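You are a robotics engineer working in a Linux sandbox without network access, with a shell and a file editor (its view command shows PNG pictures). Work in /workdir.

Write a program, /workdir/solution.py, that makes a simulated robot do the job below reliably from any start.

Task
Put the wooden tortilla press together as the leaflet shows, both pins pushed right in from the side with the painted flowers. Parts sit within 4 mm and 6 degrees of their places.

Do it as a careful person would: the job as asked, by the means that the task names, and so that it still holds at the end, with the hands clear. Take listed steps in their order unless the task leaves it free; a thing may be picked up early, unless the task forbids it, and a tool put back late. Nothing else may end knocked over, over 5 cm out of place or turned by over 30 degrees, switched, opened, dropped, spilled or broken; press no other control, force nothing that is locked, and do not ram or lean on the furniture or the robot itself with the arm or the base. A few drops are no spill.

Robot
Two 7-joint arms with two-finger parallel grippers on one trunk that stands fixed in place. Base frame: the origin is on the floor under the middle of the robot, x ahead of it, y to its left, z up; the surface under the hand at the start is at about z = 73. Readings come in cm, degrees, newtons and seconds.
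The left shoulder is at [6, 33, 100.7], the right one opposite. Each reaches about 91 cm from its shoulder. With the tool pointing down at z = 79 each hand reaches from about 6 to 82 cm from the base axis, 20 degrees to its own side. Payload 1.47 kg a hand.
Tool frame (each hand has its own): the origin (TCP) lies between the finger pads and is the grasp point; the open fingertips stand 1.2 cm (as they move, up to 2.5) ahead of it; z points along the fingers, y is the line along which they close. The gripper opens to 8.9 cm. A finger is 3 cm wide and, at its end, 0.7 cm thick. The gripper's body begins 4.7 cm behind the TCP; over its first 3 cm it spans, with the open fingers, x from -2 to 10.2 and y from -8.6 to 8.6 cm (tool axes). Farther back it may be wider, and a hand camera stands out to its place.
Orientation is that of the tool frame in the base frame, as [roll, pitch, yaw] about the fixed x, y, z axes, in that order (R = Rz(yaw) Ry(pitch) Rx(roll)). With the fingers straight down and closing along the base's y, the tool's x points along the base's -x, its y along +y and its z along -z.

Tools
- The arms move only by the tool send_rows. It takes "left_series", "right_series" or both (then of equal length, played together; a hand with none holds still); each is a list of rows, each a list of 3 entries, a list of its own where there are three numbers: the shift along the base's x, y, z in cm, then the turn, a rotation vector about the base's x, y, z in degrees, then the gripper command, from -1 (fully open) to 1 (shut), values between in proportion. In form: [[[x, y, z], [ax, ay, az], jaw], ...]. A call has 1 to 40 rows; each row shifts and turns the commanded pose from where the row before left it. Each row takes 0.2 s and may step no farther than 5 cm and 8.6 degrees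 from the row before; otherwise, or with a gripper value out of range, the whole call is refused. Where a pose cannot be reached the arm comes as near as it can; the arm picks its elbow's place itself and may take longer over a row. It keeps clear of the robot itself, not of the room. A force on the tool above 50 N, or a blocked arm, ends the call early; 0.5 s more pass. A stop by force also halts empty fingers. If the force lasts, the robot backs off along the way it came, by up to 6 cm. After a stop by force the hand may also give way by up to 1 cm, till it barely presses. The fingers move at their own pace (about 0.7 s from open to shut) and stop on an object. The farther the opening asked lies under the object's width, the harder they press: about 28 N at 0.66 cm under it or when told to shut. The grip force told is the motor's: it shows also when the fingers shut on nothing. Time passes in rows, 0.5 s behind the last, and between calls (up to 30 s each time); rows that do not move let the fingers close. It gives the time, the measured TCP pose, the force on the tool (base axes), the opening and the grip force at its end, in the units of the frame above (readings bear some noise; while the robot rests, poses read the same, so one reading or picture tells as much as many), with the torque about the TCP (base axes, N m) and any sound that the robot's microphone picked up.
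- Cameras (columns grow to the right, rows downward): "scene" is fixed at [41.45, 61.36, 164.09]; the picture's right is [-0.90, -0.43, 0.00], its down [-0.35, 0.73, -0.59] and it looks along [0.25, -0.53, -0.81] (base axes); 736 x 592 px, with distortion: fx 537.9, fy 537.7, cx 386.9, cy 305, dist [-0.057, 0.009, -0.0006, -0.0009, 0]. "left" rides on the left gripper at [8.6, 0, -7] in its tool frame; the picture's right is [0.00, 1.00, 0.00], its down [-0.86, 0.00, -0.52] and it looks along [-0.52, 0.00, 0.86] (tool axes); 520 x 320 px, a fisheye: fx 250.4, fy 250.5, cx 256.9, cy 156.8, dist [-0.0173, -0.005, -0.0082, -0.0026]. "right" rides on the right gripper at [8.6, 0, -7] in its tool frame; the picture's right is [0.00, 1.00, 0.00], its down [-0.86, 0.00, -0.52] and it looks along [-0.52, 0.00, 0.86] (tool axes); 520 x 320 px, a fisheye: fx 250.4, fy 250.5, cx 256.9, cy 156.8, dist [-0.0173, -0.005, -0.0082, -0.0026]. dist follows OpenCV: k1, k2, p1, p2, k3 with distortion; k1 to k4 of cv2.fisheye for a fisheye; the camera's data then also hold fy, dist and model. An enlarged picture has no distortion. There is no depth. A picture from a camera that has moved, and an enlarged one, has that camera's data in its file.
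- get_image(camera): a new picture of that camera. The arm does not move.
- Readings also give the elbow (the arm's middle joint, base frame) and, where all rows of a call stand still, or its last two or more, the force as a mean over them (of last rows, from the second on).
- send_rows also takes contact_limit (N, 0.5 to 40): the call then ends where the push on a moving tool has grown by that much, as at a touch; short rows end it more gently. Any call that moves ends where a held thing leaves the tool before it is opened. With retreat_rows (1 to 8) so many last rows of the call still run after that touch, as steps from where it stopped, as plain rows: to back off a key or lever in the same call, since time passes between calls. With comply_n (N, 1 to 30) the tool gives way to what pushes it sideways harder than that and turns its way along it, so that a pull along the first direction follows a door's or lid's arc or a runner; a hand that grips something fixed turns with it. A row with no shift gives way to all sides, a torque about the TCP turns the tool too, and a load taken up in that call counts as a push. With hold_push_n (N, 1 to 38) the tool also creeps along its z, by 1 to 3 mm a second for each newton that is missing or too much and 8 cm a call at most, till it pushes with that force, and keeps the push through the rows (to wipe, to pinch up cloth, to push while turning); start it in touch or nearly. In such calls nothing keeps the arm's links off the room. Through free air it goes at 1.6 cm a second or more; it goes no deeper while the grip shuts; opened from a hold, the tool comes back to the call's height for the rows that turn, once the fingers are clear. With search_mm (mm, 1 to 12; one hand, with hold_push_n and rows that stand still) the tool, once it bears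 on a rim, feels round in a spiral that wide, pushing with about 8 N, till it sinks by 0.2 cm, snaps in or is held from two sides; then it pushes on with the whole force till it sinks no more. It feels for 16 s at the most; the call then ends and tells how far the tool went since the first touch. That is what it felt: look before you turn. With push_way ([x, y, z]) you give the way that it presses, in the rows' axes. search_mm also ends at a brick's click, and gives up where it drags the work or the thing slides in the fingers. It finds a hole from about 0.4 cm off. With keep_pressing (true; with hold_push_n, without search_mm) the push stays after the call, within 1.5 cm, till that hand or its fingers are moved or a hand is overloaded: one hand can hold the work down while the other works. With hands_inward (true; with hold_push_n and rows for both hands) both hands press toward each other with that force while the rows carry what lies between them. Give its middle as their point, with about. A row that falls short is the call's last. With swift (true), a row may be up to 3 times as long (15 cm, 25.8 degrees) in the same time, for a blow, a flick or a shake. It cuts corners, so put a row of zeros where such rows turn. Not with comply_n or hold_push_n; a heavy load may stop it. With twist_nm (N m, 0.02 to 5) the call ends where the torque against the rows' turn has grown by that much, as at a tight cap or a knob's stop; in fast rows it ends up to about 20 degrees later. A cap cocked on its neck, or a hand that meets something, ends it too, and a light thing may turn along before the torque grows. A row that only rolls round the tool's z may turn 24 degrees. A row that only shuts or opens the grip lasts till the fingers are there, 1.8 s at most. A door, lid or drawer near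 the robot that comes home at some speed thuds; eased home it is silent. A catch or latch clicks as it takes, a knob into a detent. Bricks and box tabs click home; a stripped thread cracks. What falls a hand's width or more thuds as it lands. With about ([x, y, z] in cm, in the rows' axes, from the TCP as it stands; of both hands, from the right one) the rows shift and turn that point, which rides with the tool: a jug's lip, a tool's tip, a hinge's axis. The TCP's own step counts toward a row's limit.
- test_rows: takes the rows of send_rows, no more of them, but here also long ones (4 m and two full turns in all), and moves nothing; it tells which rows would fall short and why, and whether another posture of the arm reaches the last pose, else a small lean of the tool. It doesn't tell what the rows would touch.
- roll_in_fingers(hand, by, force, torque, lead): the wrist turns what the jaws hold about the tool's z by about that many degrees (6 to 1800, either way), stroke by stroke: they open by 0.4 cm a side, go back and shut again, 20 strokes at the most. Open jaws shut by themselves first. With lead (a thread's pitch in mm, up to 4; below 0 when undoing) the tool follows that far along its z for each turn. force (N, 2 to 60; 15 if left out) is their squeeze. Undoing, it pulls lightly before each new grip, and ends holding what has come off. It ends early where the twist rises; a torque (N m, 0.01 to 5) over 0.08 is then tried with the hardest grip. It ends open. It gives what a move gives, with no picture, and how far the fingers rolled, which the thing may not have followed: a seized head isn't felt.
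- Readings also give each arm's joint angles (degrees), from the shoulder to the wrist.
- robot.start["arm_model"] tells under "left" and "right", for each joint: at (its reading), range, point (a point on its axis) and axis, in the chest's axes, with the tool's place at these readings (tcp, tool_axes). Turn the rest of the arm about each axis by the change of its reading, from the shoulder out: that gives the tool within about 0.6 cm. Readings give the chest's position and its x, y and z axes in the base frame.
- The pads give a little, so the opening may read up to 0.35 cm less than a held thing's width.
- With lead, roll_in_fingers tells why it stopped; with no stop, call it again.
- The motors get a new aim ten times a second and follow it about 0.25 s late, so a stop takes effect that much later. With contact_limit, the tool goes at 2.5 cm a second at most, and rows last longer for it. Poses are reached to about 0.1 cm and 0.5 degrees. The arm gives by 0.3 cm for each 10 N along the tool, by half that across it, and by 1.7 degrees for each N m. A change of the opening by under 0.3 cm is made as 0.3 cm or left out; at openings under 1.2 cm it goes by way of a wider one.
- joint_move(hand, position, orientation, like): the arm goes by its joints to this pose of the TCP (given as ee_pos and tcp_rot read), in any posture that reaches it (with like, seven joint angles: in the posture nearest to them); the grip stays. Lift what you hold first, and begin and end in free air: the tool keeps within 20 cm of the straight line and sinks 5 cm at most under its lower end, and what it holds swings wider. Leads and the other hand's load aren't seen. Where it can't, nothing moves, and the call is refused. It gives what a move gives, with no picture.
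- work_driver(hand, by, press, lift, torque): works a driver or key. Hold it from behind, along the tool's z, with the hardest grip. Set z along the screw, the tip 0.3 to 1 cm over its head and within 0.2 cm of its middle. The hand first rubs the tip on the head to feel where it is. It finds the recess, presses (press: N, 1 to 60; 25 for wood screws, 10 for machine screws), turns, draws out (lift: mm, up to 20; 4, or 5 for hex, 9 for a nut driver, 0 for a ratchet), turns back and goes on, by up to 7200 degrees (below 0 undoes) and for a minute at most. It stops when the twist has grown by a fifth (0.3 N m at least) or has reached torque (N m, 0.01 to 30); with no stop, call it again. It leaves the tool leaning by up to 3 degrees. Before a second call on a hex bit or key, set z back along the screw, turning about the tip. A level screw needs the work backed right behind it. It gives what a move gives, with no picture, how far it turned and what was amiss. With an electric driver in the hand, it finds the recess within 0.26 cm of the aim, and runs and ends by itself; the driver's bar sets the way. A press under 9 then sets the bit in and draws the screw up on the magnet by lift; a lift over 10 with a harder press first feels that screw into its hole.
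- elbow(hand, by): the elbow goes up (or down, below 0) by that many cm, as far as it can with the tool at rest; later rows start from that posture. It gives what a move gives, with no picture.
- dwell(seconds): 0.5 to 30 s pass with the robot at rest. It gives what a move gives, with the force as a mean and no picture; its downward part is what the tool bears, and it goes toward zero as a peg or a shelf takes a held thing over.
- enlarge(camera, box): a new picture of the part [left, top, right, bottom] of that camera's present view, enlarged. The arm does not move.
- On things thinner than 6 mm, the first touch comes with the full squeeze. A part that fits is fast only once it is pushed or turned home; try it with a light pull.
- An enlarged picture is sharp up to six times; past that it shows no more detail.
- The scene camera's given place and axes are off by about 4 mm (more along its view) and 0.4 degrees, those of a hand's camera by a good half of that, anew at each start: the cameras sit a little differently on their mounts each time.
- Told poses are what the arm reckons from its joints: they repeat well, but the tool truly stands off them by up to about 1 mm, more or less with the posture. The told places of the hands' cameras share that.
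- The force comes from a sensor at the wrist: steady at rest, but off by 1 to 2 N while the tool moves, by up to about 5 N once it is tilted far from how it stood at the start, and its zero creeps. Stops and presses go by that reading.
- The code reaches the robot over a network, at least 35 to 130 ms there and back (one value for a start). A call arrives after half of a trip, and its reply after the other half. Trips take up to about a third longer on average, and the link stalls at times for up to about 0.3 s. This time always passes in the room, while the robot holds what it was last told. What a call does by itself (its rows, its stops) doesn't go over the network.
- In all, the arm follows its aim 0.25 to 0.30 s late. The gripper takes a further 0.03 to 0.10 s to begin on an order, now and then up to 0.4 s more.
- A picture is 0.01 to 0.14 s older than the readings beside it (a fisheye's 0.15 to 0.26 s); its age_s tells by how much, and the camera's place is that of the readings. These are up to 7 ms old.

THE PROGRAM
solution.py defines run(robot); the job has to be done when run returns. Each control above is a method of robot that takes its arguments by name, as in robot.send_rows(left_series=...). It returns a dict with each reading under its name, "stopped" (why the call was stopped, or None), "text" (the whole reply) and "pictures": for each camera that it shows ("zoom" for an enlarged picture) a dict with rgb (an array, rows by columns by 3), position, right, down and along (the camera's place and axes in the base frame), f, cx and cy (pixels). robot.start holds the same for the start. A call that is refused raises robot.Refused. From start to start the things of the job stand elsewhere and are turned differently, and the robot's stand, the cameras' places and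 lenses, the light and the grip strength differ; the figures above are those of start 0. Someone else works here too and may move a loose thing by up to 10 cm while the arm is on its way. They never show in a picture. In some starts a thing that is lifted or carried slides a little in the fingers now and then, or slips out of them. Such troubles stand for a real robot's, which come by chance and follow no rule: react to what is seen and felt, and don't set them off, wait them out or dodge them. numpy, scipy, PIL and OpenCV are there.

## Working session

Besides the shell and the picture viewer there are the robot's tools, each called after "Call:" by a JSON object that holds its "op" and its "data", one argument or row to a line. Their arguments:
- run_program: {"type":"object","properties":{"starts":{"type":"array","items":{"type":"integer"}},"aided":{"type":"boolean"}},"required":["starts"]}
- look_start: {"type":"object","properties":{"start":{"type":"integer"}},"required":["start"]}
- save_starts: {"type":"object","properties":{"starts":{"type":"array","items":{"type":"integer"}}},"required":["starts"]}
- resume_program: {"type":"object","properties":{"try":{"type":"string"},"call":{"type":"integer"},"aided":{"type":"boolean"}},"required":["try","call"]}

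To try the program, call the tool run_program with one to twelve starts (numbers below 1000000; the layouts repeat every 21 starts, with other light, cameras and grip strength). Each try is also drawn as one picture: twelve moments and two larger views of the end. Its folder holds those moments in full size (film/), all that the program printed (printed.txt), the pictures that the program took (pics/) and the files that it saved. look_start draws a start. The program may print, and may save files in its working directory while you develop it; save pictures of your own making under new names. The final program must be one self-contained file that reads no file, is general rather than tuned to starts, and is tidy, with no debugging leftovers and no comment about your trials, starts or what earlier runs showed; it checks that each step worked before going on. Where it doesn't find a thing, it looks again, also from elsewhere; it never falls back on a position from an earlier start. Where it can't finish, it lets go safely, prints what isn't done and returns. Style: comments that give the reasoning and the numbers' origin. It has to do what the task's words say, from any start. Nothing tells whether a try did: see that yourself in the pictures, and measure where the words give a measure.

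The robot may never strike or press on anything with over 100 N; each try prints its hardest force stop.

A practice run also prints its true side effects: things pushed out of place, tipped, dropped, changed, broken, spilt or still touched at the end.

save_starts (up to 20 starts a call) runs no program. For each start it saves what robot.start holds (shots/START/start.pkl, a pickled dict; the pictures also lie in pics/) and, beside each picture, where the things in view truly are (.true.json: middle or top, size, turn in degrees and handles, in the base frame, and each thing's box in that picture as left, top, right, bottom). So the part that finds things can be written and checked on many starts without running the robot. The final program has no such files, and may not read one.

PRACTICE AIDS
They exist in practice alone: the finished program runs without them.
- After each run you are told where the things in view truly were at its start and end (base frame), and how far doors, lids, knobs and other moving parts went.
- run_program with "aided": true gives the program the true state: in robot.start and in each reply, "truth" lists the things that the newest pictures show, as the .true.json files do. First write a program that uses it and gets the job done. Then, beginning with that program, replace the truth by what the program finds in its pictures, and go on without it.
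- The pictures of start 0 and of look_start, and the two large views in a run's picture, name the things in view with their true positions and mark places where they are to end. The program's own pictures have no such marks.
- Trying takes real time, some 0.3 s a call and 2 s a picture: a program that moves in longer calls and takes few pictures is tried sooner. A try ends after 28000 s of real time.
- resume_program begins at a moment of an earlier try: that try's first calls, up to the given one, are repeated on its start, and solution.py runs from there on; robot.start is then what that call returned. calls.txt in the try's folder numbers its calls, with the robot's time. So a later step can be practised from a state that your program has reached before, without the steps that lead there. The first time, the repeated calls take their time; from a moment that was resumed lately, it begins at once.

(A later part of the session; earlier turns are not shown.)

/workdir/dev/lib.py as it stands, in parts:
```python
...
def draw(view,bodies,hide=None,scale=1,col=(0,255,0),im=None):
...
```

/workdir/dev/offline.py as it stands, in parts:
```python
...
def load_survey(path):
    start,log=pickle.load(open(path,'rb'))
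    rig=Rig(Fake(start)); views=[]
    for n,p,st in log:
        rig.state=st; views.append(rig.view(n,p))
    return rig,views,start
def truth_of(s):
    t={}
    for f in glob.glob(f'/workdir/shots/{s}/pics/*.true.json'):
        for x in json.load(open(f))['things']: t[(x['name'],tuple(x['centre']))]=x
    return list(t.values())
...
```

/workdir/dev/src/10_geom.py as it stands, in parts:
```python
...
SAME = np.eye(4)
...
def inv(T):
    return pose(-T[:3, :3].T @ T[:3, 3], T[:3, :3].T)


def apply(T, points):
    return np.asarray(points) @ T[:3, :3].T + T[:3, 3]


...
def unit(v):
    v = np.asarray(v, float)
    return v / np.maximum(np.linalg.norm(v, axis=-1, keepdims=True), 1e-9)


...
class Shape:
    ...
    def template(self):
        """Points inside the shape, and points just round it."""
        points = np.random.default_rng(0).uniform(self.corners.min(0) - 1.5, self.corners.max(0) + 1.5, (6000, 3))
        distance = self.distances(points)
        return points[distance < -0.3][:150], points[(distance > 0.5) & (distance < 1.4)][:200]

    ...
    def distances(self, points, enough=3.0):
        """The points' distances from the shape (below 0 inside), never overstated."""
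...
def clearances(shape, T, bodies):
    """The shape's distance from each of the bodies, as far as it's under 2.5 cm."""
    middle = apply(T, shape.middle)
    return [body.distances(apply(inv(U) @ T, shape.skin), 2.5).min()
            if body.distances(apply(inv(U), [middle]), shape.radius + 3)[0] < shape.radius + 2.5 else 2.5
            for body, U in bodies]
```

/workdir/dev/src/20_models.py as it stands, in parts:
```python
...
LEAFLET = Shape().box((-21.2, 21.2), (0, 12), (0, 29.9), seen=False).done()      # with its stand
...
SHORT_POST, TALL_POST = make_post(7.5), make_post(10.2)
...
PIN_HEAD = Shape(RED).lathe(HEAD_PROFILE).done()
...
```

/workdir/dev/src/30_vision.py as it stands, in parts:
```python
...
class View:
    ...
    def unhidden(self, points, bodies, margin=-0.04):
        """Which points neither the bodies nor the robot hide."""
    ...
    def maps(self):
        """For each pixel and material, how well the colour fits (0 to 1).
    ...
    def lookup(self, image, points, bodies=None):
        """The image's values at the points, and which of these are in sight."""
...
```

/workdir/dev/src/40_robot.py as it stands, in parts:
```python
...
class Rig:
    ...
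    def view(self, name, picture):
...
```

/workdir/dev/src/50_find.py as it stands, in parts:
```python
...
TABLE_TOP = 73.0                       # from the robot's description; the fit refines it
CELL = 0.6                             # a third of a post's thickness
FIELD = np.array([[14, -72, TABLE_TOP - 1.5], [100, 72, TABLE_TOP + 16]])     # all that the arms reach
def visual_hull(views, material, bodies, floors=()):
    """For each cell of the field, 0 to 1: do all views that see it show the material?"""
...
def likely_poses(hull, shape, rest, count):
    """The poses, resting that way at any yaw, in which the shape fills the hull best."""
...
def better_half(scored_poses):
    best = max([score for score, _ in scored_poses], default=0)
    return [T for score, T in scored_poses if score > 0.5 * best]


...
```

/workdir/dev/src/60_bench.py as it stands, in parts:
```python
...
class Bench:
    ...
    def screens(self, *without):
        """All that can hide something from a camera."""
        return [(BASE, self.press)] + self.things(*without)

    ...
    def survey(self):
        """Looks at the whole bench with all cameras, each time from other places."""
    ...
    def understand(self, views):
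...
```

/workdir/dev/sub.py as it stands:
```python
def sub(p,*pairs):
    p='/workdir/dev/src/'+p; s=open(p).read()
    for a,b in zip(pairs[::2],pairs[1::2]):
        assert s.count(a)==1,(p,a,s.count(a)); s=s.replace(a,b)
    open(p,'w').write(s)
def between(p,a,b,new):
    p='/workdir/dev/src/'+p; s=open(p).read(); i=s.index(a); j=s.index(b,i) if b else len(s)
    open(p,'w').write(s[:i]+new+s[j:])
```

```bash
cd /workdir && cat dev/src/45_parts.py dev/src/50_find.py dev/src/60_bench.py
```

```text
# --------------------------------------------------------------------------
# The parts: how they rest, how they can be held, and where they go
# --------------------------------------------------------------------------

SLACK = 1.3          # the fingers come in this much wider than the part


class Grasp:
    """The tool's pose in a part's frame. The fingers close along an axis, their tips
    at a point; they lean about that axis, with the camera low at angles over 0.
    Fitting is the extra cost of putting the part into the press held like this."""

    def __init__(self, tips, closing, angle, width, cost, fitting):
        T = pose(tips, np.c_[np.cross(closing, -Z), closing, -Z]) @ turned(Y, -angle)
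        self.T = T @ pose(-fingertip(width) * Z)
        self.width, self.cost, self.fitting = width, cost, fitting


def flat_grasps(shape, point, closing, width, angles, fitting):
    """Grasps on two parallel faces. They cost more the less of the pads bears."""
    pad = np.array([(x, 0, fingertip(width) - z) for x in np.arange(-1.4, 1.5, 0.2) for z in np.arange(0.1, 3.7, 0.2)])
    for side, angle, depth in itertools.product((1, -1), angles, (1.3, 0.9, 0.5, 0.1, -0.3, -0.7)):
        grasp = Grasp(point, side * closing, angle, width, 0, fitting(side, angle))
        grasp.T = grasp.T @ pose(depth * Z)
        area = 0.04 * (shape.distances(apply(grasp.T, pad)) < 0).sum()
        grasp.cost = 0.3 * max(8 - area, 0)
        if area > 1.8:
            yield grasp


def post_grasps(shape):
    # With the camera a little low it has the best view of the foot and the mortise.
    def fitting(side, angle):
        return abs(angle - 10) / 60 if -30 <= angle <= 40 else np.inf

    upright = range(-50, 51, 10)
    lying = [sign * angle for sign in (1, -1) for angle in (60, 75, 90, 105, 120, 130)]
    for closing, width in ((Y, 1.8), (X, 3.0)):
        yield from flat_grasps(shape, (0, 0, 0), closing, width, upright, fitting)
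        yield from flat_grasps(shape, shape.middle, closing, width, lying, lambda side, angle: np.inf)


def bar_grasps(shape, x):
    # The camera is to ride over the hinge, where it sees the bar's end and both posts.
    def fitting(side, angle):
        return abs(angle) / 60 if side * x > 0 else np.inf

    return flat_grasps(shape, (x, 0, 0), Y, 3.0, range(-30, 31, 10), fitting)


def pin_grasps():
    # The 3 cm pads end 3 mm short of the head's face, which has to meet the post,
    # and 3.5 mm above the board. The camera must be able to see the tip.
    for side, lean in itertools.product((1, -1), range(-20, 31, 10)):
        tips = (0, -0.3 - 1.5 * np.cos(np.radians(lean)), 1.5 * np.sin(np.radians(abs(lean))) - 1.3)
        fitting = abs(lean - 20) / 40 if side < 0 and lean >= 10 else np.inf
        yield Grasp(tips, side * X, -side * lean, 2.3, 0, fitting)


class Kind:
    """Rests are the ways a part can lie on a flat top, the usual one first.
    Twins are the turns that make no difference to it. Lookalikes are turns about
    a point that change its outline so little that only its edges tell them apart."""

    def __init__(self, name, shape, rests, twins, grasps, lookalikes=(), about=None):
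        self.name, self.shape, self.rests, self.twins, self.grasps = name, shape, rests, twins, list(grasps)
        about = pose(shape.middle if about is None else about)
        self.lookalikes = [SAME] + [about @ turn @ inv(about) for turn in lookalikes]


SHORT, TALL = (Kind(name, shape, [SAME, turned(X, 90), turned(Y, 90)], [SAME, turned(Z, 180)], post_grasps(shape),
                    [turned(Z, 45), turned(Z, 90), turned(Z, 135), turned(X, 180), turned(X, 180) @ turned(Z, 90)])
               for name, shape in (("short post", SHORT_POST), ("tall post", TALL_POST)))
# The plate is held 2 cm off its middle of mass, the light lever 6 cm, towards their hinges.
PLATE_KIND = Kind("plate", PLATE, [SAME], [SAME], bar_grasps(PLATE, 8.5),
                  [turned(Z, yaw) for yaw in (90, 180, 270)], (HINGE_X, 0, 0))
LEVER_KIND = Kind("lever", LEVER, [SAME], [SAME], bar_grasps(LEVER, -6.5), [turned(Z, 180)])
PIN_KIND = Kind("pin", PIN, [turned(X, -4.5)], [turned(Y, roll) for roll in (0, 12, -12, 24, -24)], pin_grasps())


class Part:
    def __init__(self, kind):
        self.kind, self.shape = kind, kind.shape
        self.T = None            # where it was last seen; None while it's lost
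        self.step = None         # the step that has put it into the press


class Step:
    """A part goes to its place along a way, the last stroke (cm) of it in a close fit."""

    def __init__(self, text, kind, x, y, stroke, way=-Z):
        self.text, self.kind, self.stroke, self.way = text, kind, stroke, way
        self.goal = pose((x, y, PLATE_HINGE_Z if x < 0 else LEVER_HINGE_Z))


# The leaflet's order. Of two posts the far one goes first, so as not to be in the other's way.
STEPS = [Step("far short post", SHORT, -HINGE_X, POST_Y, MORTISE_DEPTH),
         Step("near short post", SHORT, -HINGE_X, -POST_Y, MORTISE_DEPTH),
         Step("plate", PLATE_KIND, -HINGE_X, 0, POST_TOP + 1.4),
         Step("plate's pin", PIN_KIND, -HINGE_X, -POST_FACE_Y, SHAFT_LENGTH, Y),
         Step("far tall post", TALL, HINGE_X, POST_Y, MORTISE_DEPTH),
         Step("near tall post", TALL, HINGE_X, -POST_Y, MORTISE_DEPTH),
         Step("lever", LEVER_KIND, HINGE_X, 0, POST_TOP + 1.3),
         Step("lever's pin", PIN_KIND, HINGE_X, -POST_FACE_Y, SHAFT_LENGTH, Y)]


# --------------------------------------------------------------------------
# Finding things: a colour's visual hull, a template on it, then the edge fit
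# --------------------------------------------------------------------------

TABLE_TOP = 73.0                       # from the robot's description; the fit refines it
CELL = 0.6                             # a third of a post's thickness
FIELD = np.array([[14, -72, TABLE_TOP - 1.5], [100, 72, TABLE_TOP + 16]])     # all that the arms reach


def visual_hull(views, material, bodies, floors=()):
    """For each cell of the field, 0 to 1: do all views that see it show the material?"""
    size = np.ceil((FIELD[1] - FIELD[0]) / CELL).astype(int)
    points = FIELD[0] + CELL * np.indices(size).reshape(3, -1).T
    hits = sum(np.prod(view.lookup(view.maps[material], points), 0) for view in views)
    likely = np.flatnonzero((hits > 1.5) & (points[:, 2] > TABLE_TOP))
    for shape, T in [*bodies, *floors]:
        likely = likely[shape.distances(apply(inv(T), points[likely]), 0.5) > 0]
    values, seen = np.moveaxis([view.lookup(view.maps[material], points[likely], bodies) for view in views], 1, 0)
    hull = np.zeros(len(points), np.float32)
    hull[likely] = np.minimum((values * seen).sum(0) / 4, 1) * np.exp(-0.5 * ((1 - values) * seen).sum(0))
    return hull.reshape(size)


def likely_poses(hull, shape, rest, count):
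    """The poses, resting that way at any yaw, in which the shape fills the hull best."""
    inside, around = shape.template
    anchor = inside[np.argmin(np.linalg.norm(inside - inside.mean(0), axis=1))]
    big = shape.radius > 10
    cells = np.argwhere(hull > 0.3)
    cells = cells[(cells[:, :2] % (1 + big) == 0).all(1)]
    if not len(cells):
        return []
    pad = int(2 * shape.radius / CELL) + 4
    padded = np.pad(hull, pad)
    strides = np.array(padded.strides) // padded.itemsize
    index = ((cells + pad) @ strides)[:, None]
    turns = [turned(Z, yaw) @ rest for yaw in range(0, 360, 5 if big else 15)]

    def filling(points, turn):
        return padded.ravel()[index + np.round(apply(turn, points - anchor) / CELL).astype(int) @ strides].mean(1)

    scores = np.array([filling(inside, turn) - filling(around, turn) for turn in turns])
    best, found = scores.max(0), []
    while best.max() > 0.1 and len(found) < count:
        k = best.argmax()
        found.append((best[k], shifted(turns[scores[:, k].argmax()] @ pose(-anchor), FIELD[0] + CELL * cells[k])))
        best[np.linalg.norm((cells - cells[k])[:, :2], axis=1) * CELL < 1.5] = 0
    return found


def pin_poses(views, hull, bodies):
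    """A pin's head is a red blob, and its shaft a bright grey ridge that runs out from it."""
    ridges = [view.maps[STEEL] * soft(cv2.morphologyEx(grey, cv2.MORPH_TOPHAT, np.ones((9, 9))) / grey - 0.12, 0.2)
              for view in views for grey in [view.image.mean(2) + 10]]
    found = []
    for _, head in likely_poses(hull, PIN_HEAD, SAME, 3):
        # It lies level on its rests, and on a flat top with its tip down.
        poses = [pose(apply(head, PIN_HEAD.middle), Z * yaw) @ turned(X, pitch) @ pose(-PIN_HEAD.middle)
                 for yaw in range(0, 360, 3) for pitch in (0, -4.5)]
        points = np.vstack([apply(T, np.outer(np.linspace(1, 7, 12), Y)) for T in poses])
        values, seen = np.moveaxis([view.lookup(ridge, points, bodies) for view, ridge in zip(views, ridges)], 1, 0)
        scores = ((values * seen).sum(0) / (seen.sum(0) + 1)).reshape(len(poses), -1).mean(1)
        found.append((scores.max(), poses[scores.argmax()]))
    return found


def fits(views, shape, poses, bodies, reach=0.6):
    """Fits the shape from each of the poses; the result that agrees best comes first."""
    estimates = [loose(shape, T, 0.6, (4, 4, 12)) for T in poses]
    for estimate in estimates:
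        fit(views, [estimate], bodies, reach)
    return sorted(estimates, key=lambda estimate: -estimate.support)


def better_half(scored_poses):
    best = max([score for score, _ in scored_poses], default=0)
    return [T for score, T in scored_poses if score > 0.5 * best]


def learn_white(views, points, bodies, share):
    """Sets each camera's white from that share of the points which is brightest."""
    for camera in {view.camera for view in views}:
        rgb = np.vstack([values[seen] for values, seen in
                         (view.lookup(view.image, points, bodies) for view in views if view.camera is camera)])
        if len(rgb) > 100:
            camera.white = np.median(chroma(rgb[rgb.min(1) >= np.quantile(rgb.min(1), 1 - share)]), 0)


# --------------------------------------------------------------------------
# What is known of the bench, and the ways across it
# --------------------------------------------------------------------------

# Tool places and yaws for the left hand, mirrored for the right: over the near
# table, the board's front and its far corner, outwards from the middle, and
# inwards from the side. They are 12 cm and more above the tallest part.
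SURVEY = [((37, 22, 100), 15), ((52, 14, 97), 20), ((66, 35, 98), 25), ((65, 11, 97), 85), ((66, 42, 98), 255)]
SEEN_WELL = 0.45          # true fits have 0.6 to 0.9 of support, false ones up to 0.3


class Bench:
    def __init__(self, rig):
        self.rig = rig
        self.site = None          # the base's frame with y away from the robot,
        self.press = None         # and with y away from the flowers
        self.parts = [Part(step.kind) for step in STEPS]
        self.surveys = 0

    def floors(self):
        return [(TABLE, self.site), (BOARD, self.site), (BASE, self.press)]

    def things(self, *without):
        """All that stands on the table and the board."""
        if self.site is None:
            return []
        for arm in self.rig.arms:
            if arm.load:
                arm.load.T = arm.T @ arm.grip
        return ([(FITTINGS, self.site), (LEAFLET, self.site @ LEAFLET_PLACE)]
                + [(part.shape, part.T) for part in self.parts if part.T is not None and part not in without])

    def screens(self, *without):
        """All that can hide something from a camera."""
        return [(BASE, self.press)] + self.things(*without)

    def loose_parts(self):
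        return [part for part in self.parts if part.step is None and part.T is not None]

    # ---- moving about

    def travel(self, arm, goal, opening=None):
        """Up, across and down, as low as is safe, so that nothing could fall far."""
        for poses in self.routes(arm, goal):
            if arm.reaches(poses):
                stopped = arm.follow(poses + [goal] * 2, opening)
                if stopped:
                    raise Trouble(f"the {arm.name} arm stopped on its way: {stopped}")
                arm.raise_elbow()
                if gap(arm.T, goal)[0] > 1:
                    raise Trouble(f"the {arm.name} arm fell short")
                return
        raise Trouble(f"the {arm.name} arm finds no way")

    def routes(self, arm, goal):
        start = arm.T
        bodies = self.floors() + self.things(arm.load) if self.site is not None else []
        moving = [(hand_shape(round(arm.opening, 1)), SAME)] + ([(arm.load.shape, arm.grip)] if arm.load else [])

        def room(T):
            return min([2.0] + [d for shape, held in moving for d in clearances(shape, T @ held, bodies)])

        enough = min(room(start), room(goal)) - 0.1
        awkward = []
        for height in np.arange(max(start[2, 3], goal[2, 3]), 112, 3.0):
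            up, over = (arm.pulled_in(shifted(T, (height - T[2, 3]) * Z)) for T in (start, goal))
            direct = arm.sweep([up, over, goal])
            middle = direct[len(direct) // 2]
            upright = arm.pulled_in(tool_pose([*middle[:2, 3], height], swing_and_yaw(middle)[1]))
            for poses in (direct, arm.sweep([up, upright, over, goal])):
                if all(room(T) >= enough for T in poses):
                    if (arm.posture(poses)[1] > 12).all():
                        yield poses
                    else:
                        awkward.append(poses)
        yield from awkward

    def park(self, arm):
        if gap(arm.T, arm.park)[0] > 2:
            self.travel(arm, arm.park)

    # ---- looking

    def survey(self):
        """Looks at the whole bench with all cameras, each time from other places."""
        aside = np.random.default_rng(self.surveys).uniform(-1, 1, 4) * [4, 7, 2, 10] * (self.surveys > 0)
        self.surveys += 1
        views = []
        for arm in self.rig.arms:
            self.park(self.rig.other(arm))
            for (x, y, z), yaw in SURVEY:
                T = tool_pose(aside[:3] + (x, y * arm.side, z), (yaw + abs(aside[3])) * arm.side)
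                self.travel(arm, arm.pulled_in(T), FULL_OPENING)
                views.append(self.rig.look(arm.name))
        self.park(arm)
        self.understand(views + [self.rig.look("scene")])

    def understand(self, views):
        first = self.site is None
        if first:
            self.find_base(views)
        self.confirm(views)
        hulls = {}
        # Big parts first, as they hide the small ones.
        for part in sorted(self.parts, key=lambda part: -part.shape.radius):
            if part.T is None:
                material = part.shape.material
                if material not in hulls:
                    hulls[material] = visual_hull(views, material, self.screens(), self.floors())
                self.find(part, views, hulls[material])
        if first:
            self.calibrate(views, 0.25)

    def find_base(self, views):
        # The board is the brightest thing in front of the robot.
        learn_white(views, np.array([(x, y, TABLE_TOP) for x in range(40, 86) for y in range(-40, 41)]), [], 0.2)
        poses = likely_poses(visual_hull(views, DARK, []), BASE, SAME, 4)
        base = next(iter(fits(views, BASE, better_half(poses), [], 1.0)), None)
        if base is None or base.support < 0.3:
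            raise Trouble("the base isn't to be seen")
        self.site = self.press = pose(base.T[:3, 3], Z * (heading(base.T[:3, 0]) + 180 * (base.T[0, 1] < 0)))
        board = [(x, y, BOARD_Z) for x in range(-34, 35) for y in range(-18, 15)]
        learn_white(views, apply(self.site, board), self.screens(), 0.5)
        self.calibrate(views, 0.8)

    def calibrate(self, views, reach):
        """Fits the cameras' mounts together with everything that has been found."""
        base, board = (loose(shape, self.site, (0.5, 0.5, 0.3), (0.05, 0.05, 1)) for shape in (BASE, BOARD))
        parts = {part: loose(part.shape, part.T, 0.3, 2) for part in self.loose_parts()}
        fit(views, [base, board, *parts.values()], self.things(*parts), reach,
            [camera.mount for camera in self.rig.cameras.values()])
        self.site = self.press = base.T
        for part, estimate in parts.items():
            part.T = estimate.T

    def find(self, part, views, hull):
        kind = part.kind
        if kind is PIN_KIND:
            poses = pin_poses(views, hull, self.screens())
        else:
            poses = [found for k, rest in enumerate(kind.rests)
                     for found in likely_poses(hull, part.shape, rest, 2 if k else 5)]
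        best = None
        for rough in fits(views, part.shape, better_half(poses), self.screens())[:4]:
            for estimate in fits(views, part.shape, [rough.T @ turn for turn in kind.lookalikes], self.screens()):
                if estimate.support > (best.support if best else SEEN_WELL) and self.at_rest(part.shape, estimate.T):
                    best = estimate
            if best and best.support > 0.75:
                break
        if best:
            part.T = best.T
            cells = np.argwhere(hull > 0)
            hull[tuple(cells[part.shape.distances(apply(inv(part.T), FIELD[0] + CELL * cells)) < 1].T)] = 0
        part.estimate = best

    def at_rest(self, shape, T):
        """Whether a thing so placed bears on something, and runs into nothing."""
        bodies = self.floors() + self.things()
        room = clearances(shape, T, bodies)
        return min(room) > -0.6 and any(d < 0.6 for d, (body, _) in zip(room, bodies) if body is not LEAFLET)

    def confirm(self, views):
        """Forgets the loose parts that are in sight but no longer where they were."""
        for part in self.loose_parts():
            estimate = loose(part.shape, part.T, 0.15, 1.5)
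            fit(views, [estimate], self.screens(part), 0.25)
            part.estimate = estimate
            if estimate.seen > 2 * part.shape.radius and estimate.support < 0.3:
                part.T = None
```

```bash
cd /workdir && cat dev/build.py dev/lib.py dev/offline.py dev/sub.py dev/t3.py dev/x_survey.py; ls runs dev dev/tmp | head -120
```

```text
#!/usr/bin/env python3
# build.py [extra files...] : concatenates src/*.py (+ experiment files) into solution.py
import glob,sys
open('/workdir/solution.py','w').write(''.join(open(f).read() for f in sorted(glob.glob('/workdir/dev/src/*.py'))+sys.argv[1:]))
import glob, pickle, json, sys, time
sys.path.insert(0,'/workdir/dev')
from grid import grid
for f in sorted(glob.glob('/workdir/dev/src/*.py')): exec(compile(open(f).read(),f,'exec'))
np.set_printoptions(precision=2,suppress=True,linewidth=170)
def draw(view,bodies,hide=None,scale=1,col=(0,255,0),im=None):
    if im is None: im=cv2.resize(view.picture['rgb'][:,:,::-1],None,fx=scale,fy=scale,interpolation=cv2.INTER_CUBIC)
    for shape,T in bodies:
        if len(shape.points):
            e=Edges(view,loose(shape,T,1,1),bodies if hide is None else hide,0.05)
            if not e.count: continue
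            good=((np.abs(e.misses()[0])<np.hypot(0.05*e.scale,.9)[:,None])*e.weight).max(1)>.15
            for u,g in zip(e.pixels,good): cv2.circle(im,(int((u[0]+.5)*scale),int((u[1]+.5)*scale)),1 if scale>1 else 0,col if g else (255,0,255),-1)
        else:
            for h in shape.hulls:
                for k,sx in enumerate(h.simplices):
                    for j,nb in enumerate(h.neighbors[k]):
                        if nb>k and h.equations[k,:3]@h.equations[nb,:3]<.99:
                            a,b=h.points[np.delete(sx,j)]; u,ok=view.project(apply(T,np.linspace(a,b,40)))
                            for p in u[ok]: im[int(p[1]*scale),int(p[0]*scale)]=(255,255,0)
    return im
def tool_of(r,h): return pose(r[h+'_ee_pos'],Rotation.from_euler('xyz',r[h+'_tcp_rot'],degrees=True).as_matrix())
exec(open('/workdir/dev/lib.py').read())
class Fake:
    def __init__(s,start): s.start=start
def load_survey(path):
    start,log=pickle.load(open(path,'rb'))
    rig=Rig(Fake(start)); views=[]
    for n,p,st in log:
        rig.state=st; views.append(rig.view(n,p))
    return rig,views,start
def truth_of(s):
    t={}
    for f in glob.glob(f'/workdir/shots/{s}/pics/*.true.json'):
        for x in json.load(open(f))['things']: t[(x['name'],tuple(x['centre']))]=x
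    return list(t.values())
def report(name,shape,e,truth):
    c=apply(e.T,shape.middle)
    t=min([t for t in truth if name in t['name'] and 'board' not in t['name']],key=lambda t:np.linalg.norm(t['centre']-c),default=None)
    print(f"  {name:6s} sup {e.support:.2f} seen {e.seen:5.0f}",c,f"yaw {heading(e.T[:3,0]):.1f} tilt {angle_between(e.T[:3,2],Z):.1f}", *(['err',c-t['centre'],f"dyaw {wrap(2*(heading(e.T[:3,0])-t['yaw']))/2:.1f} t{t['tilt']}"] if t else []))
def sub(p,*pairs):
    p='/workdir/dev/src/'+p; s=open(p).read()
    for a,b in zip(pairs[::2],pairs[1::2]):
        assert s.count(a)==1,(p,a,s.count(a)); s=s.replace(a,b)
    open(p,'w').write(s)
def between(p,a,b,new):
    p='/workdir/dev/src/'+p; s=open(p).read(); i=s.index(a); j=s.index(b,i) if b else len(s)
    open(p,'w').write(s[:i]+new+s[j:])
exec(open('/workdir/dev/offline.py').read())
for d in sys.argv[1:]:
    s=int(d.split('start')[1])
    rig,V,start=load_survey(d+'/survey.pkl'); truth=truth_of(s%21)
    t0=time.time(); b=Bench(rig); b.understand(V); o=f'{s} {time.time()-t0:.0f}s base {b.site[:3,3]} {heading(b.site[:3,0]):.1f}:'
    for p in b.parts:
        n=p.kind.name.split()[0]
        if p.T is None: o+=f' LOST {n} {p.estimate and p.estimate.support}'; continue
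        c=apply(p.T,p.shape.middle); t=min([t for t in truth if n in t['name']],key=lambda t:np.linalg.norm(t['centre']-c))
        k=2 if 'post' in p.kind.name else 1
        o+=f" {n[:2]} {p.estimate.support:.2f} {np.linalg.norm(c-t['centre'])*10:.1f}mm {wrap(k*(heading(p.T[:3,0])-t['yaw']))/k:.0f}/{angle_between(p.T[:3,2],Z):.0f};"
    print(o)
    pickle.dump((b.site,[p.T for p in b.parts]),open(f'/workdir/dev/tmp/found{s}.pkl','wb'))

import pickle, time
def run(robot):
    np.set_printoptions(precision=2,suppress=True,linewidth=170)
    rig=Rig(robot); log=[]
    look=rig.look
    def snap(n):
        v=look(n); log.append((n,v.picture,{k:v for k,v in rig.state.items() if k!='pictures'})); return v
    rig.look=snap
    bench=Bench(rig)
    tr=bench.travel; out=[]
    def travel(arm,T,o=None):
        tr(arm,T,o); out.append(f"{arm.name} {arm.reading('joint angles')} {np.ravel(arm.posture([T]))} {rig.state['time']}")
    bench.travel=travel
    bench.understand=lambda views: None
    try: bench.survey()
    except Trouble as t: print('TROUBLE',t)
    open('moves.txt','w').write('\n'.join(out))
    pickle.dump((robot.start,log),open('survey.pkl','wb'))
dev:
build.py
col.py
g.png
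g2.png
grid.py
leaf.png
leaf.py
lib.py
m0.png
m1.png
m2.png
m3.png
m4.png
meas.py
mont.py
offline.py
src
sub.py
t1.py
t2.py
t3.py
t4.py
t5.py
t6.py
tmp
x_survey.py

dev/tmp:
a.txt
b.txt
f0.png
f17.png
f4.png
f8.png
found0.pkl
found1.pkl
found10.pkl
found11.pkl
found12.pkl
found13.pkl
found17.pkl
found2.pkl
found3.pkl
found4.pkl
found5.pkl
found6.pkl
found7.pkl
found8.pkl
found9.pkl
m19.pkl
meas0.png
meas1.png
meas10.png
meas11.png
meas12.png
meas13.png
meas14.png
meas15.png
meas16.png
meas17.png
meas18.png
meas19.png
meas2.png
meas20.png
meas21.png
meas22.png
meas3.png
meas4.png
meas5.png
meas6.png
meas7.png
meas8.png
meas9.png

runs:
002_start0
003_start0
004_start19
005_start0
005_start17
005_start4
005_start8
006_start0
006_start17
006_start4
006_start8
007_start0
007_start1
007_start10
007_start11
007_start12
007_start13
007_start2
007_start3
007_start5
007_start6
007_start7
007_start9
```

View /workdir/start0/pics/000_scene.png

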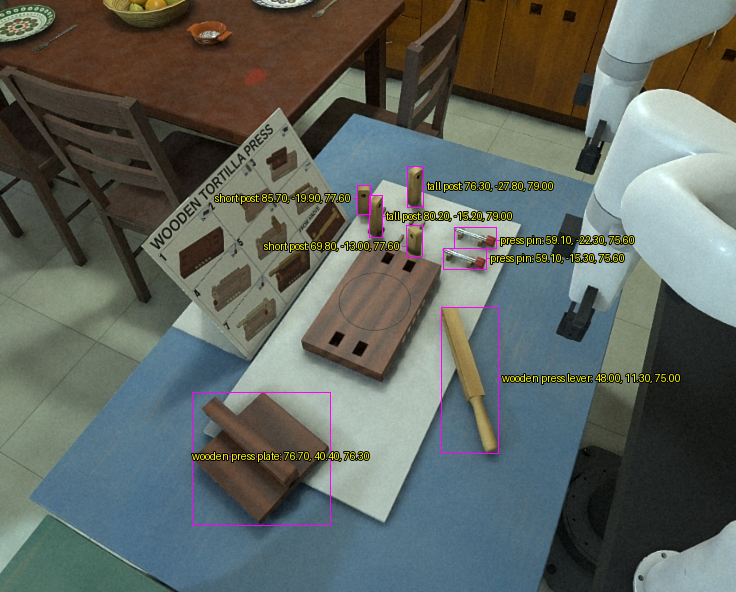

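```bash
cd /workdir && export OMP_NUM_THREADS=1 OPENBLAS_NUM_THREADS=1 && cat > /tmp/e.py <<'EOF'
exec(open('/workdir/dev/sub.py').read())
between('50_find.py','def visual_hull','def likely_poses','''def visual_hull(views, material, bodies, floors=()):
    """For each cell of the field, 0 to 1: do all views that see it show the material?
    A view doesn't count where a known thing of that colour stands behind the cell."""
    size = np.ceil((FIELD[1] - FIELD[0]) / CELL).astype(int)
    points = FIELD[0] + CELL * np.indices(size).reshape(3, -1).T
    hits = sum(np.prod(view.lookup(view.maps[material], points), 0) for view in views)
    likely = np.flatnonzero((hits > 1.5) & (points[:, 2] > TABLE_TOP))
    for shape, T in [*bodies, *floors]:
        likely = likely[shape.distances(apply(inv(T), points[likely]), 0.5) > 0]
    points, alike = points[likely], [body for body in bodies if body[0].material == material]
    values, seen = np.moveaxis([view.lookup(view.maps[material], points, bodies) for view in views], 1, 0)
    telling = [view.unhidden(points + 40 * unit(points - view.T[:3, 3]), alike) for view in views]
    hull = np.zeros(size.prod(), np.float32)
    hull[likely] = np.minimum((values * seen * telling).sum(0) / 3, 1) * np.exp(-0.5 * ((1 - values) * seen).sum(0))
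    return hull.reshape(size)


''')
sub('50_find.py','for _, head in likely_poses(hull, PIN_HEAD, SAME, 3):','for head in better_half(likely_poses(hull, PIN_HEAD, SAME, 4)):')
sub('60_bench.py','''        room = clearances(shape, T, bodies)
        return min(room) > -0.6 and any(d < 0.6 for d, (body, _) in zip(room, bodies) if body is not LEAFLET)''',
'''        room = clearances(shape, T, bodies)
        shared = max((body.distances(apply(inv(U) @ T, shape.template[0])) < 0).mean() for body, U in bodies)
        return (min(room) > -0.6 and shared < 0.2
                and any(d < 0.6 for d, (body, _) in zip(room, bodies) if body is not LEAFLET))''')
EOF
python3 /tmp/e.py && (python3 dev/t3.py runs/007_start{0,1,2,3,5,6} runs/006_start{4,8} > dev/tmp/a.txt 2>&1 & python3 dev/t3.py runs/007_start{7,9,10,11,12,13} runs/006_start17 > dev/tmp/b.txt 2>&1; wait); cat dev/tmp/a.txt dev/tmp/b.txt
```

```text
0 22s base [70.6   4.8  77.29] -89.8: sh 0.91 0.4mm -1/1; sh 0.87 0.2mm -0/0; pl 0.82 2.2mm 0/1; pi 0.92 0.6mm 0/0; ta 0.95 0.9mm 1/0; ta 0.83 0.6mm -0/0; le 0.91 2.4mm 0/5; pi 0.91 0.8mm 0/0;
1 18s base [70.73  4.76 77.41] -90.2: sh 0.86 2.0mm -1/1; sh 0.84 2.0mm 1/1; pl 0.82 1.1mm 0/1; pi 0.92 1.8mm 0/1; ta 0.93 1.9mm -1/0; ta 0.87 1.4mm 0/1; le 0.77 1.6mm 0/2; pi 0.88 1.6mm 0/0;
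2 19s base [65.78  9.79 77.3 ] -90.0: sh 0.89 1.1mm 0/0; sh 0.82 1.2mm -1/0; pl 0.77 2.0mm -0/0; pi 0.93 1.6mm 0/1; ta 0.89 1.0mm -2/0; ta 0.87 0.9mm -0/0; le 0.83 1.0mm 0/1; pi 0.83 1.5mm 0/1;
3 18s base [65.69 -0.21 77.28] -90.0: sh 0.96 0.8mm 0/0; sh 0.85 0.4mm -0/0; pl 0.79 1.0mm 0/0; pi 0.97 1.1mm 0/1; ta 0.87 0.9mm 0/1; ta 0.76 0.2mm 0/0; le 0.82 0.8mm -0/1; pi 0.92 0.9mm 0/0;
5 18s base [65.67 -0.19 77.4 ] -89.8: sh 0.89 0.7mm 1/0; sh 0.83 0.9mm 1/1; pl 0.80 2.0mm 0/0; pi 0.96 1.5mm -0/1; ta 0.92 0.9mm 0/0; ta 0.90 0.7mm -0/0; le 0.88 1.4mm 0/2; pi 0.94 1.4mm 0/0;
6 18s base [65.67 -0.29 77.42] -90.0: sh 0.89 2.5mm 0/0; sh 0.90 1.9mm 0/0; pl 0.88 1.8mm -0/1; pi 0.95 2.3mm 0/1; ta 0.93 1.9mm -0/0; ta 0.89 1.4mm 1/0; le 0.87 1.5mm -0/1; pi 0.94 4.5mm -6/5;
4 20s base [65.74 -5.24 77.3 ] -90.3: sh 0.86 1.2mm -0/0; sh 0.84 1.2mm 0/1; pl 0.80 1.7mm 0/0; pi 0.90 0.4mm 0/1; ta 0.88 1.7mm -1/0; ta 0.83 1.2mm 1/0; le 0.86 0.4mm -0/1; pi 0.93 0.8mm 0/1;
8 22s base [65.69 -0.14 77.23] -89.7: sh 0.88 1.5mm 2/0; sh 0.80 3.5mm 0/88; pl 0.79 2.0mm 0/0; pi 0.95 2.4mm 1/1; ta 0.87 2.3mm -2/0; ta 0.85 1.6mm 1/0; le 0.82 0.7mm 0/0; pi 0.94 2.7mm 1/2;
7 19s base [65.72 -0.23 77.34] -90.2: sh 0.90 1.6mm 0/0; sh 0.79 1.4mm -0/1; pl 0.77 1.5mm 0/0; pi 0.92 1.7mm 1/1; ta 0.88 1.5mm 1/0; ta 0.83 1.4mm -2/0; le 0.83 1.9mm -0/2; pi 0.88 0.4mm 0/1;
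9 19s base [65.68 -5.32 77.29] -89.8: sh 0.94 2.2mm 0/0; sh 0.87 1.4mm 1/0; pl 0.78 2.0mm -0/0; pi 0.98 1.8mm 0/1; ta 0.89 1.0mm 1/0; LOST tall None le 0.90 1.6mm 1/1; pi 0.96 1.5mm 1/2;
10 19s base [65.67 -0.23 77.34] -90.3: sh 0.89 2.3mm 0/0; sh 0.86 1.6mm 1/0; pl 0.82 1.0mm 0/0; pi 0.96 1.1mm 0/1; ta 0.88 1.7mm 0/0; ta 0.90 1.9mm 0/0; le 0.88 1.7mm 0/2; pi 0.95 1.8mm 0/1;
11 20s base [65.7  -0.08 77.36] -89.7: sh 0.92 1.6mm 1/1; sh 0.87 2.2mm -1/1; pl 0.75 1.9mm -0/0; pi 0.95 1.9mm 0/1; ta 0.90 1.8mm 1/0; ta 0.93 2.1mm 1/0; le 0.82 0.8mm 0/0; pi 0.83 1.8mm 1/0;
12 20s base [65.73  4.72 77.36] -90.1: sh 0.85 1.3mm 0/0; sh 0.84 1.4mm 0/0; pl 0.80 1.6mm -0/0; pi 0.88 1.8mm 0/0; ta 0.87 0.6mm 0/0; ta 0.79 0.7mm -1/0; le 0.89 1.1mm 0/1; pi 0.88 1.9mm 1/1;
13 20s base [65.74 -5.24 77.35] -89.8: sh 0.84 1.1mm 1/0; sh 0.78 1.7mm 1/0; pl 0.84 1.1mm -0/0; pi 0.90 2.1mm 1/2; ta 0.81 1.1mm -0/0; ta 0.76 1.9mm 1/0; le 0.89 1.4mm 0/7; pi 0.85 2.3mm 0/1;
17 20s base [65.75 -0.29 77.25] -90.1: sh 0.92 1.0mm -0/0; sh 0.87 1.3mm 0/0; pl 0.85 1.7mm 0/1; pi 0.94 1.1mm 0/1; ta 0.94 0.9mm 1/0; ta 0.90 0.7mm -1/1; le 0.87 1.0mm 0/16; pi 0.93 1.3mm 1/2;
```

```bash
cd /workdir && export OMP_NUM_THREADS=1 OPENBLAS_NUM_THREADS=1 && cat dev/grid.py; cat > /tmp/d.py <<'EOF'
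exec(open('/workdir/dev/offline.py').read())
rig,V,start=load_survey('runs/007_start9/survey.pkl'); truth=truth_of(9)
for t in truth: print(t['name'],t['centre'],t['yaw'],t['tilt'])
b=Bench(rig)
f0=fits
def fits(views,shape,poses,bodies,reach=.6):
    r=f0(views,shape,poses,bodies,reach)
    if shape is TALL_POST: print([(apply(e.T,shape.middle).round(1).tolist(),round(e.support,2)) for e in r])
    return r
l0=likely_poses
def likely_poses(hull,shape,rest,count):
    r=l0(hull,shape,rest,count)
    if shape is TALL_POST: print('  L',[(apply(T,shape.middle).round(1).tolist(),round(float(s),2)) for s,T in r])
    return r
b.understand(V)
ims=[draw(v,b.screens()) for v in V[5:]]
cv2.imwrite('dev/g.png',np.vstack([np.hstack([cv2.resize(i,(520,320)) for i in ims[k:k+3]]) for k in (0,3)]))
EOF
python3 /tmp/d.py
```

```text
import sys, cv2, numpy as np
def grid(ims, cols, out=None, scale=1.0):
    ims=[cv2.resize(i,None,fx=scale,fy=scale,interpolation=cv2.INTER_AREA) if scale!=1 else i for i in ims]
    h=max(i.shape[0] for i in ims); w=max(i.shape[1] for i in ims)
    rows=-(-len(ims)//cols); g=np.zeros((rows*h,min(cols,len(ims))*w,3),np.uint8)
    for k,i in enumerate(ims): g[k//cols*h:k//cols*h+i.shape[0],k%cols*w:k%cols*w+i.shape[1]]=i
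    if out: cv2.imwrite(out,g)
    return g
if __name__=='__main__':
    grid([cv2.imread(f) for f in sys.argv[4:]],int(sys.argv[2]),sys.argv[1],float(sys.argv[3]))
short post [71.5, -25.0, 77.6] 88.0 0
short post [74.3, -38.8, 77.6] 149.0 0
tall post [80.4, -31.8, 79.0] 35.0 0
tall post [77.3, -21.7, 79.0] 79.0 0
wooden press plate [67.3, 26.5, 76.3] 41.0 0
wooden press lever [47.3, 10.1, 75.2] -78.0 0
press pin [54.1, -25.3, 75.6] -90.0 90
press pin [54.1, -32.3, 75.6] -90.0 90
wooden press base [65.7, -5.2, 75.6] -90.0 0
  L [([80.2, -31.9, 78.8], 0.84), ([77.2, -21.9, 79.4], 0.83), ([74.4, -38.9, 77.6], 0.78), ([71.7, -25.3, 77.6], 0.77), ([81.0, -31.7, 78.8], 0.73)]
  L [([84.6, -17.5, 78.0], 0.49), ([77.1, -21.4, 82.8], 0.46)]
  L [([84.3, -17.3, 77.7], 0.63), ([84.3, -19.1, 77.7], 0.57)]
[([77.3, -21.8, 79.0], np.float64(0.88)), ([71.6, -25.1, 76.3], np.float64(0.68)), ([86.1, -18.0, 77.9], np.float64(0.6)), ([74.4, -39.0, 76.3], np.float64(0.56)), ([80.3, -32.0, 79.3], np.float64(0.46)), ([80.3, -32.0, 79.3], np.float64(0.46)), ([77.2, -21.6, 82.9], np.float64(0.2)), ([84.5, -17.3, 76.5], np.float64(0.19)), ([84.6, -18.2, 76.4], np.float64(0.13))]
[([77.3, -21.8, 79.0], np.float64(0.89)), ([77.3, -21.8, 79.0], np.float64(0.88)), ([77.3, -21.8, 79.1], np.float64(0.78)), ([77.3, -21.7, 79.1], np.float64(0.62)), ([77.6, -22.1, 79.0], np.float64(0.58)), ([77.4, -21.8, 79.1], np.float64(0.48))]
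  L [([80.2, -31.9, 78.8], 0.84), ([74.4, -38.9, 77.6], 0.78), ([71.7, -25.3, 77.6], 0.77), ([81.0, -31.7, 78.8], 0.73), ([74.7, -39.7, 77.0], 0.59)]
  L [([84.6, -17.5, 78.0], 0.49), ([84.0, -15.7, 78.0], 0.44)]
  L [([84.3, -17.3, 77.7], 0.63), ([84.3, -19.1, 77.7], 0.57)]
[([71.6, -25.1, 76.3], np.float64(0.68)), ([86.1, -18.0, 77.9], np.float64(0.61)), ([74.4, -39.0, 76.3], np.float64(0.56)), ([74.4, -39.0, 76.3], np.float64(0.56)), ([80.3, -32.0, 79.3], np.float64(0.45)), ([80.3, -32.0, 79.3], np.float64(0.45)), ([84.7, -17.0, 76.5], np.float64(0.24)), ([84.9, -18.0, 77.0], np.float64(0.2)), ([83.5, -16.4, 77.3], np.float64(0.18))]
[([71.6, -25.1, 76.2], np.float64(0.69)), ([71.6, -25.1, 76.2], np.float64(0.68)), ([71.6, -25.1, 76.2], np.float64(0.64)), ([71.8, -25.3, 76.3], np.float64(0.37)), ([71.6, -24.9, 76.3], np.float64(0.36)), ([71.7, -25.1, 76.4], np.float64(0.34))]
[([86.3, -17.7, 76.8], np.float64(0.85)), ([85.9, -17.6, 76.5], np.float64(0.72)), ([85.7, -17.6, 76.6], np.float64(0.68)), ([86.1, -18.0, 77.9], np.float64(0.61)), ([86.1, -18.1, 77.9], np.float64(0.54)), ([86.1, -17.9, 77.8], np.float64(0.54))]
[([74.4, -39.0, 76.3], np.float64(0.57)), ([74.4, -38.9, 76.3], np.float64(0.5)), ([74.4, -39.0, 76.5], np.float64(0.48)), ([74.6, -39.8, 75.9], np.float64(0.3)), ([74.6, -39.8, 76.3], np.float64(0.28)), ([74.1, -39.5, 76.2], np.float64(0.26))]
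[([74.4, -39.0, 76.3], np.float64(0.56)), ([74.4, -38.9, 76.3], np.float64(0.5)), ([74.4, -39.0, 76.5], np.float64(0.49)), ([74.6, -39.8, 75.9], np.float64(0.3)), ([74.6, -39.7, 76.3], np.float64(0.29)), ([74.1, -39.5, 76.2], np.float64(0.26))]
```

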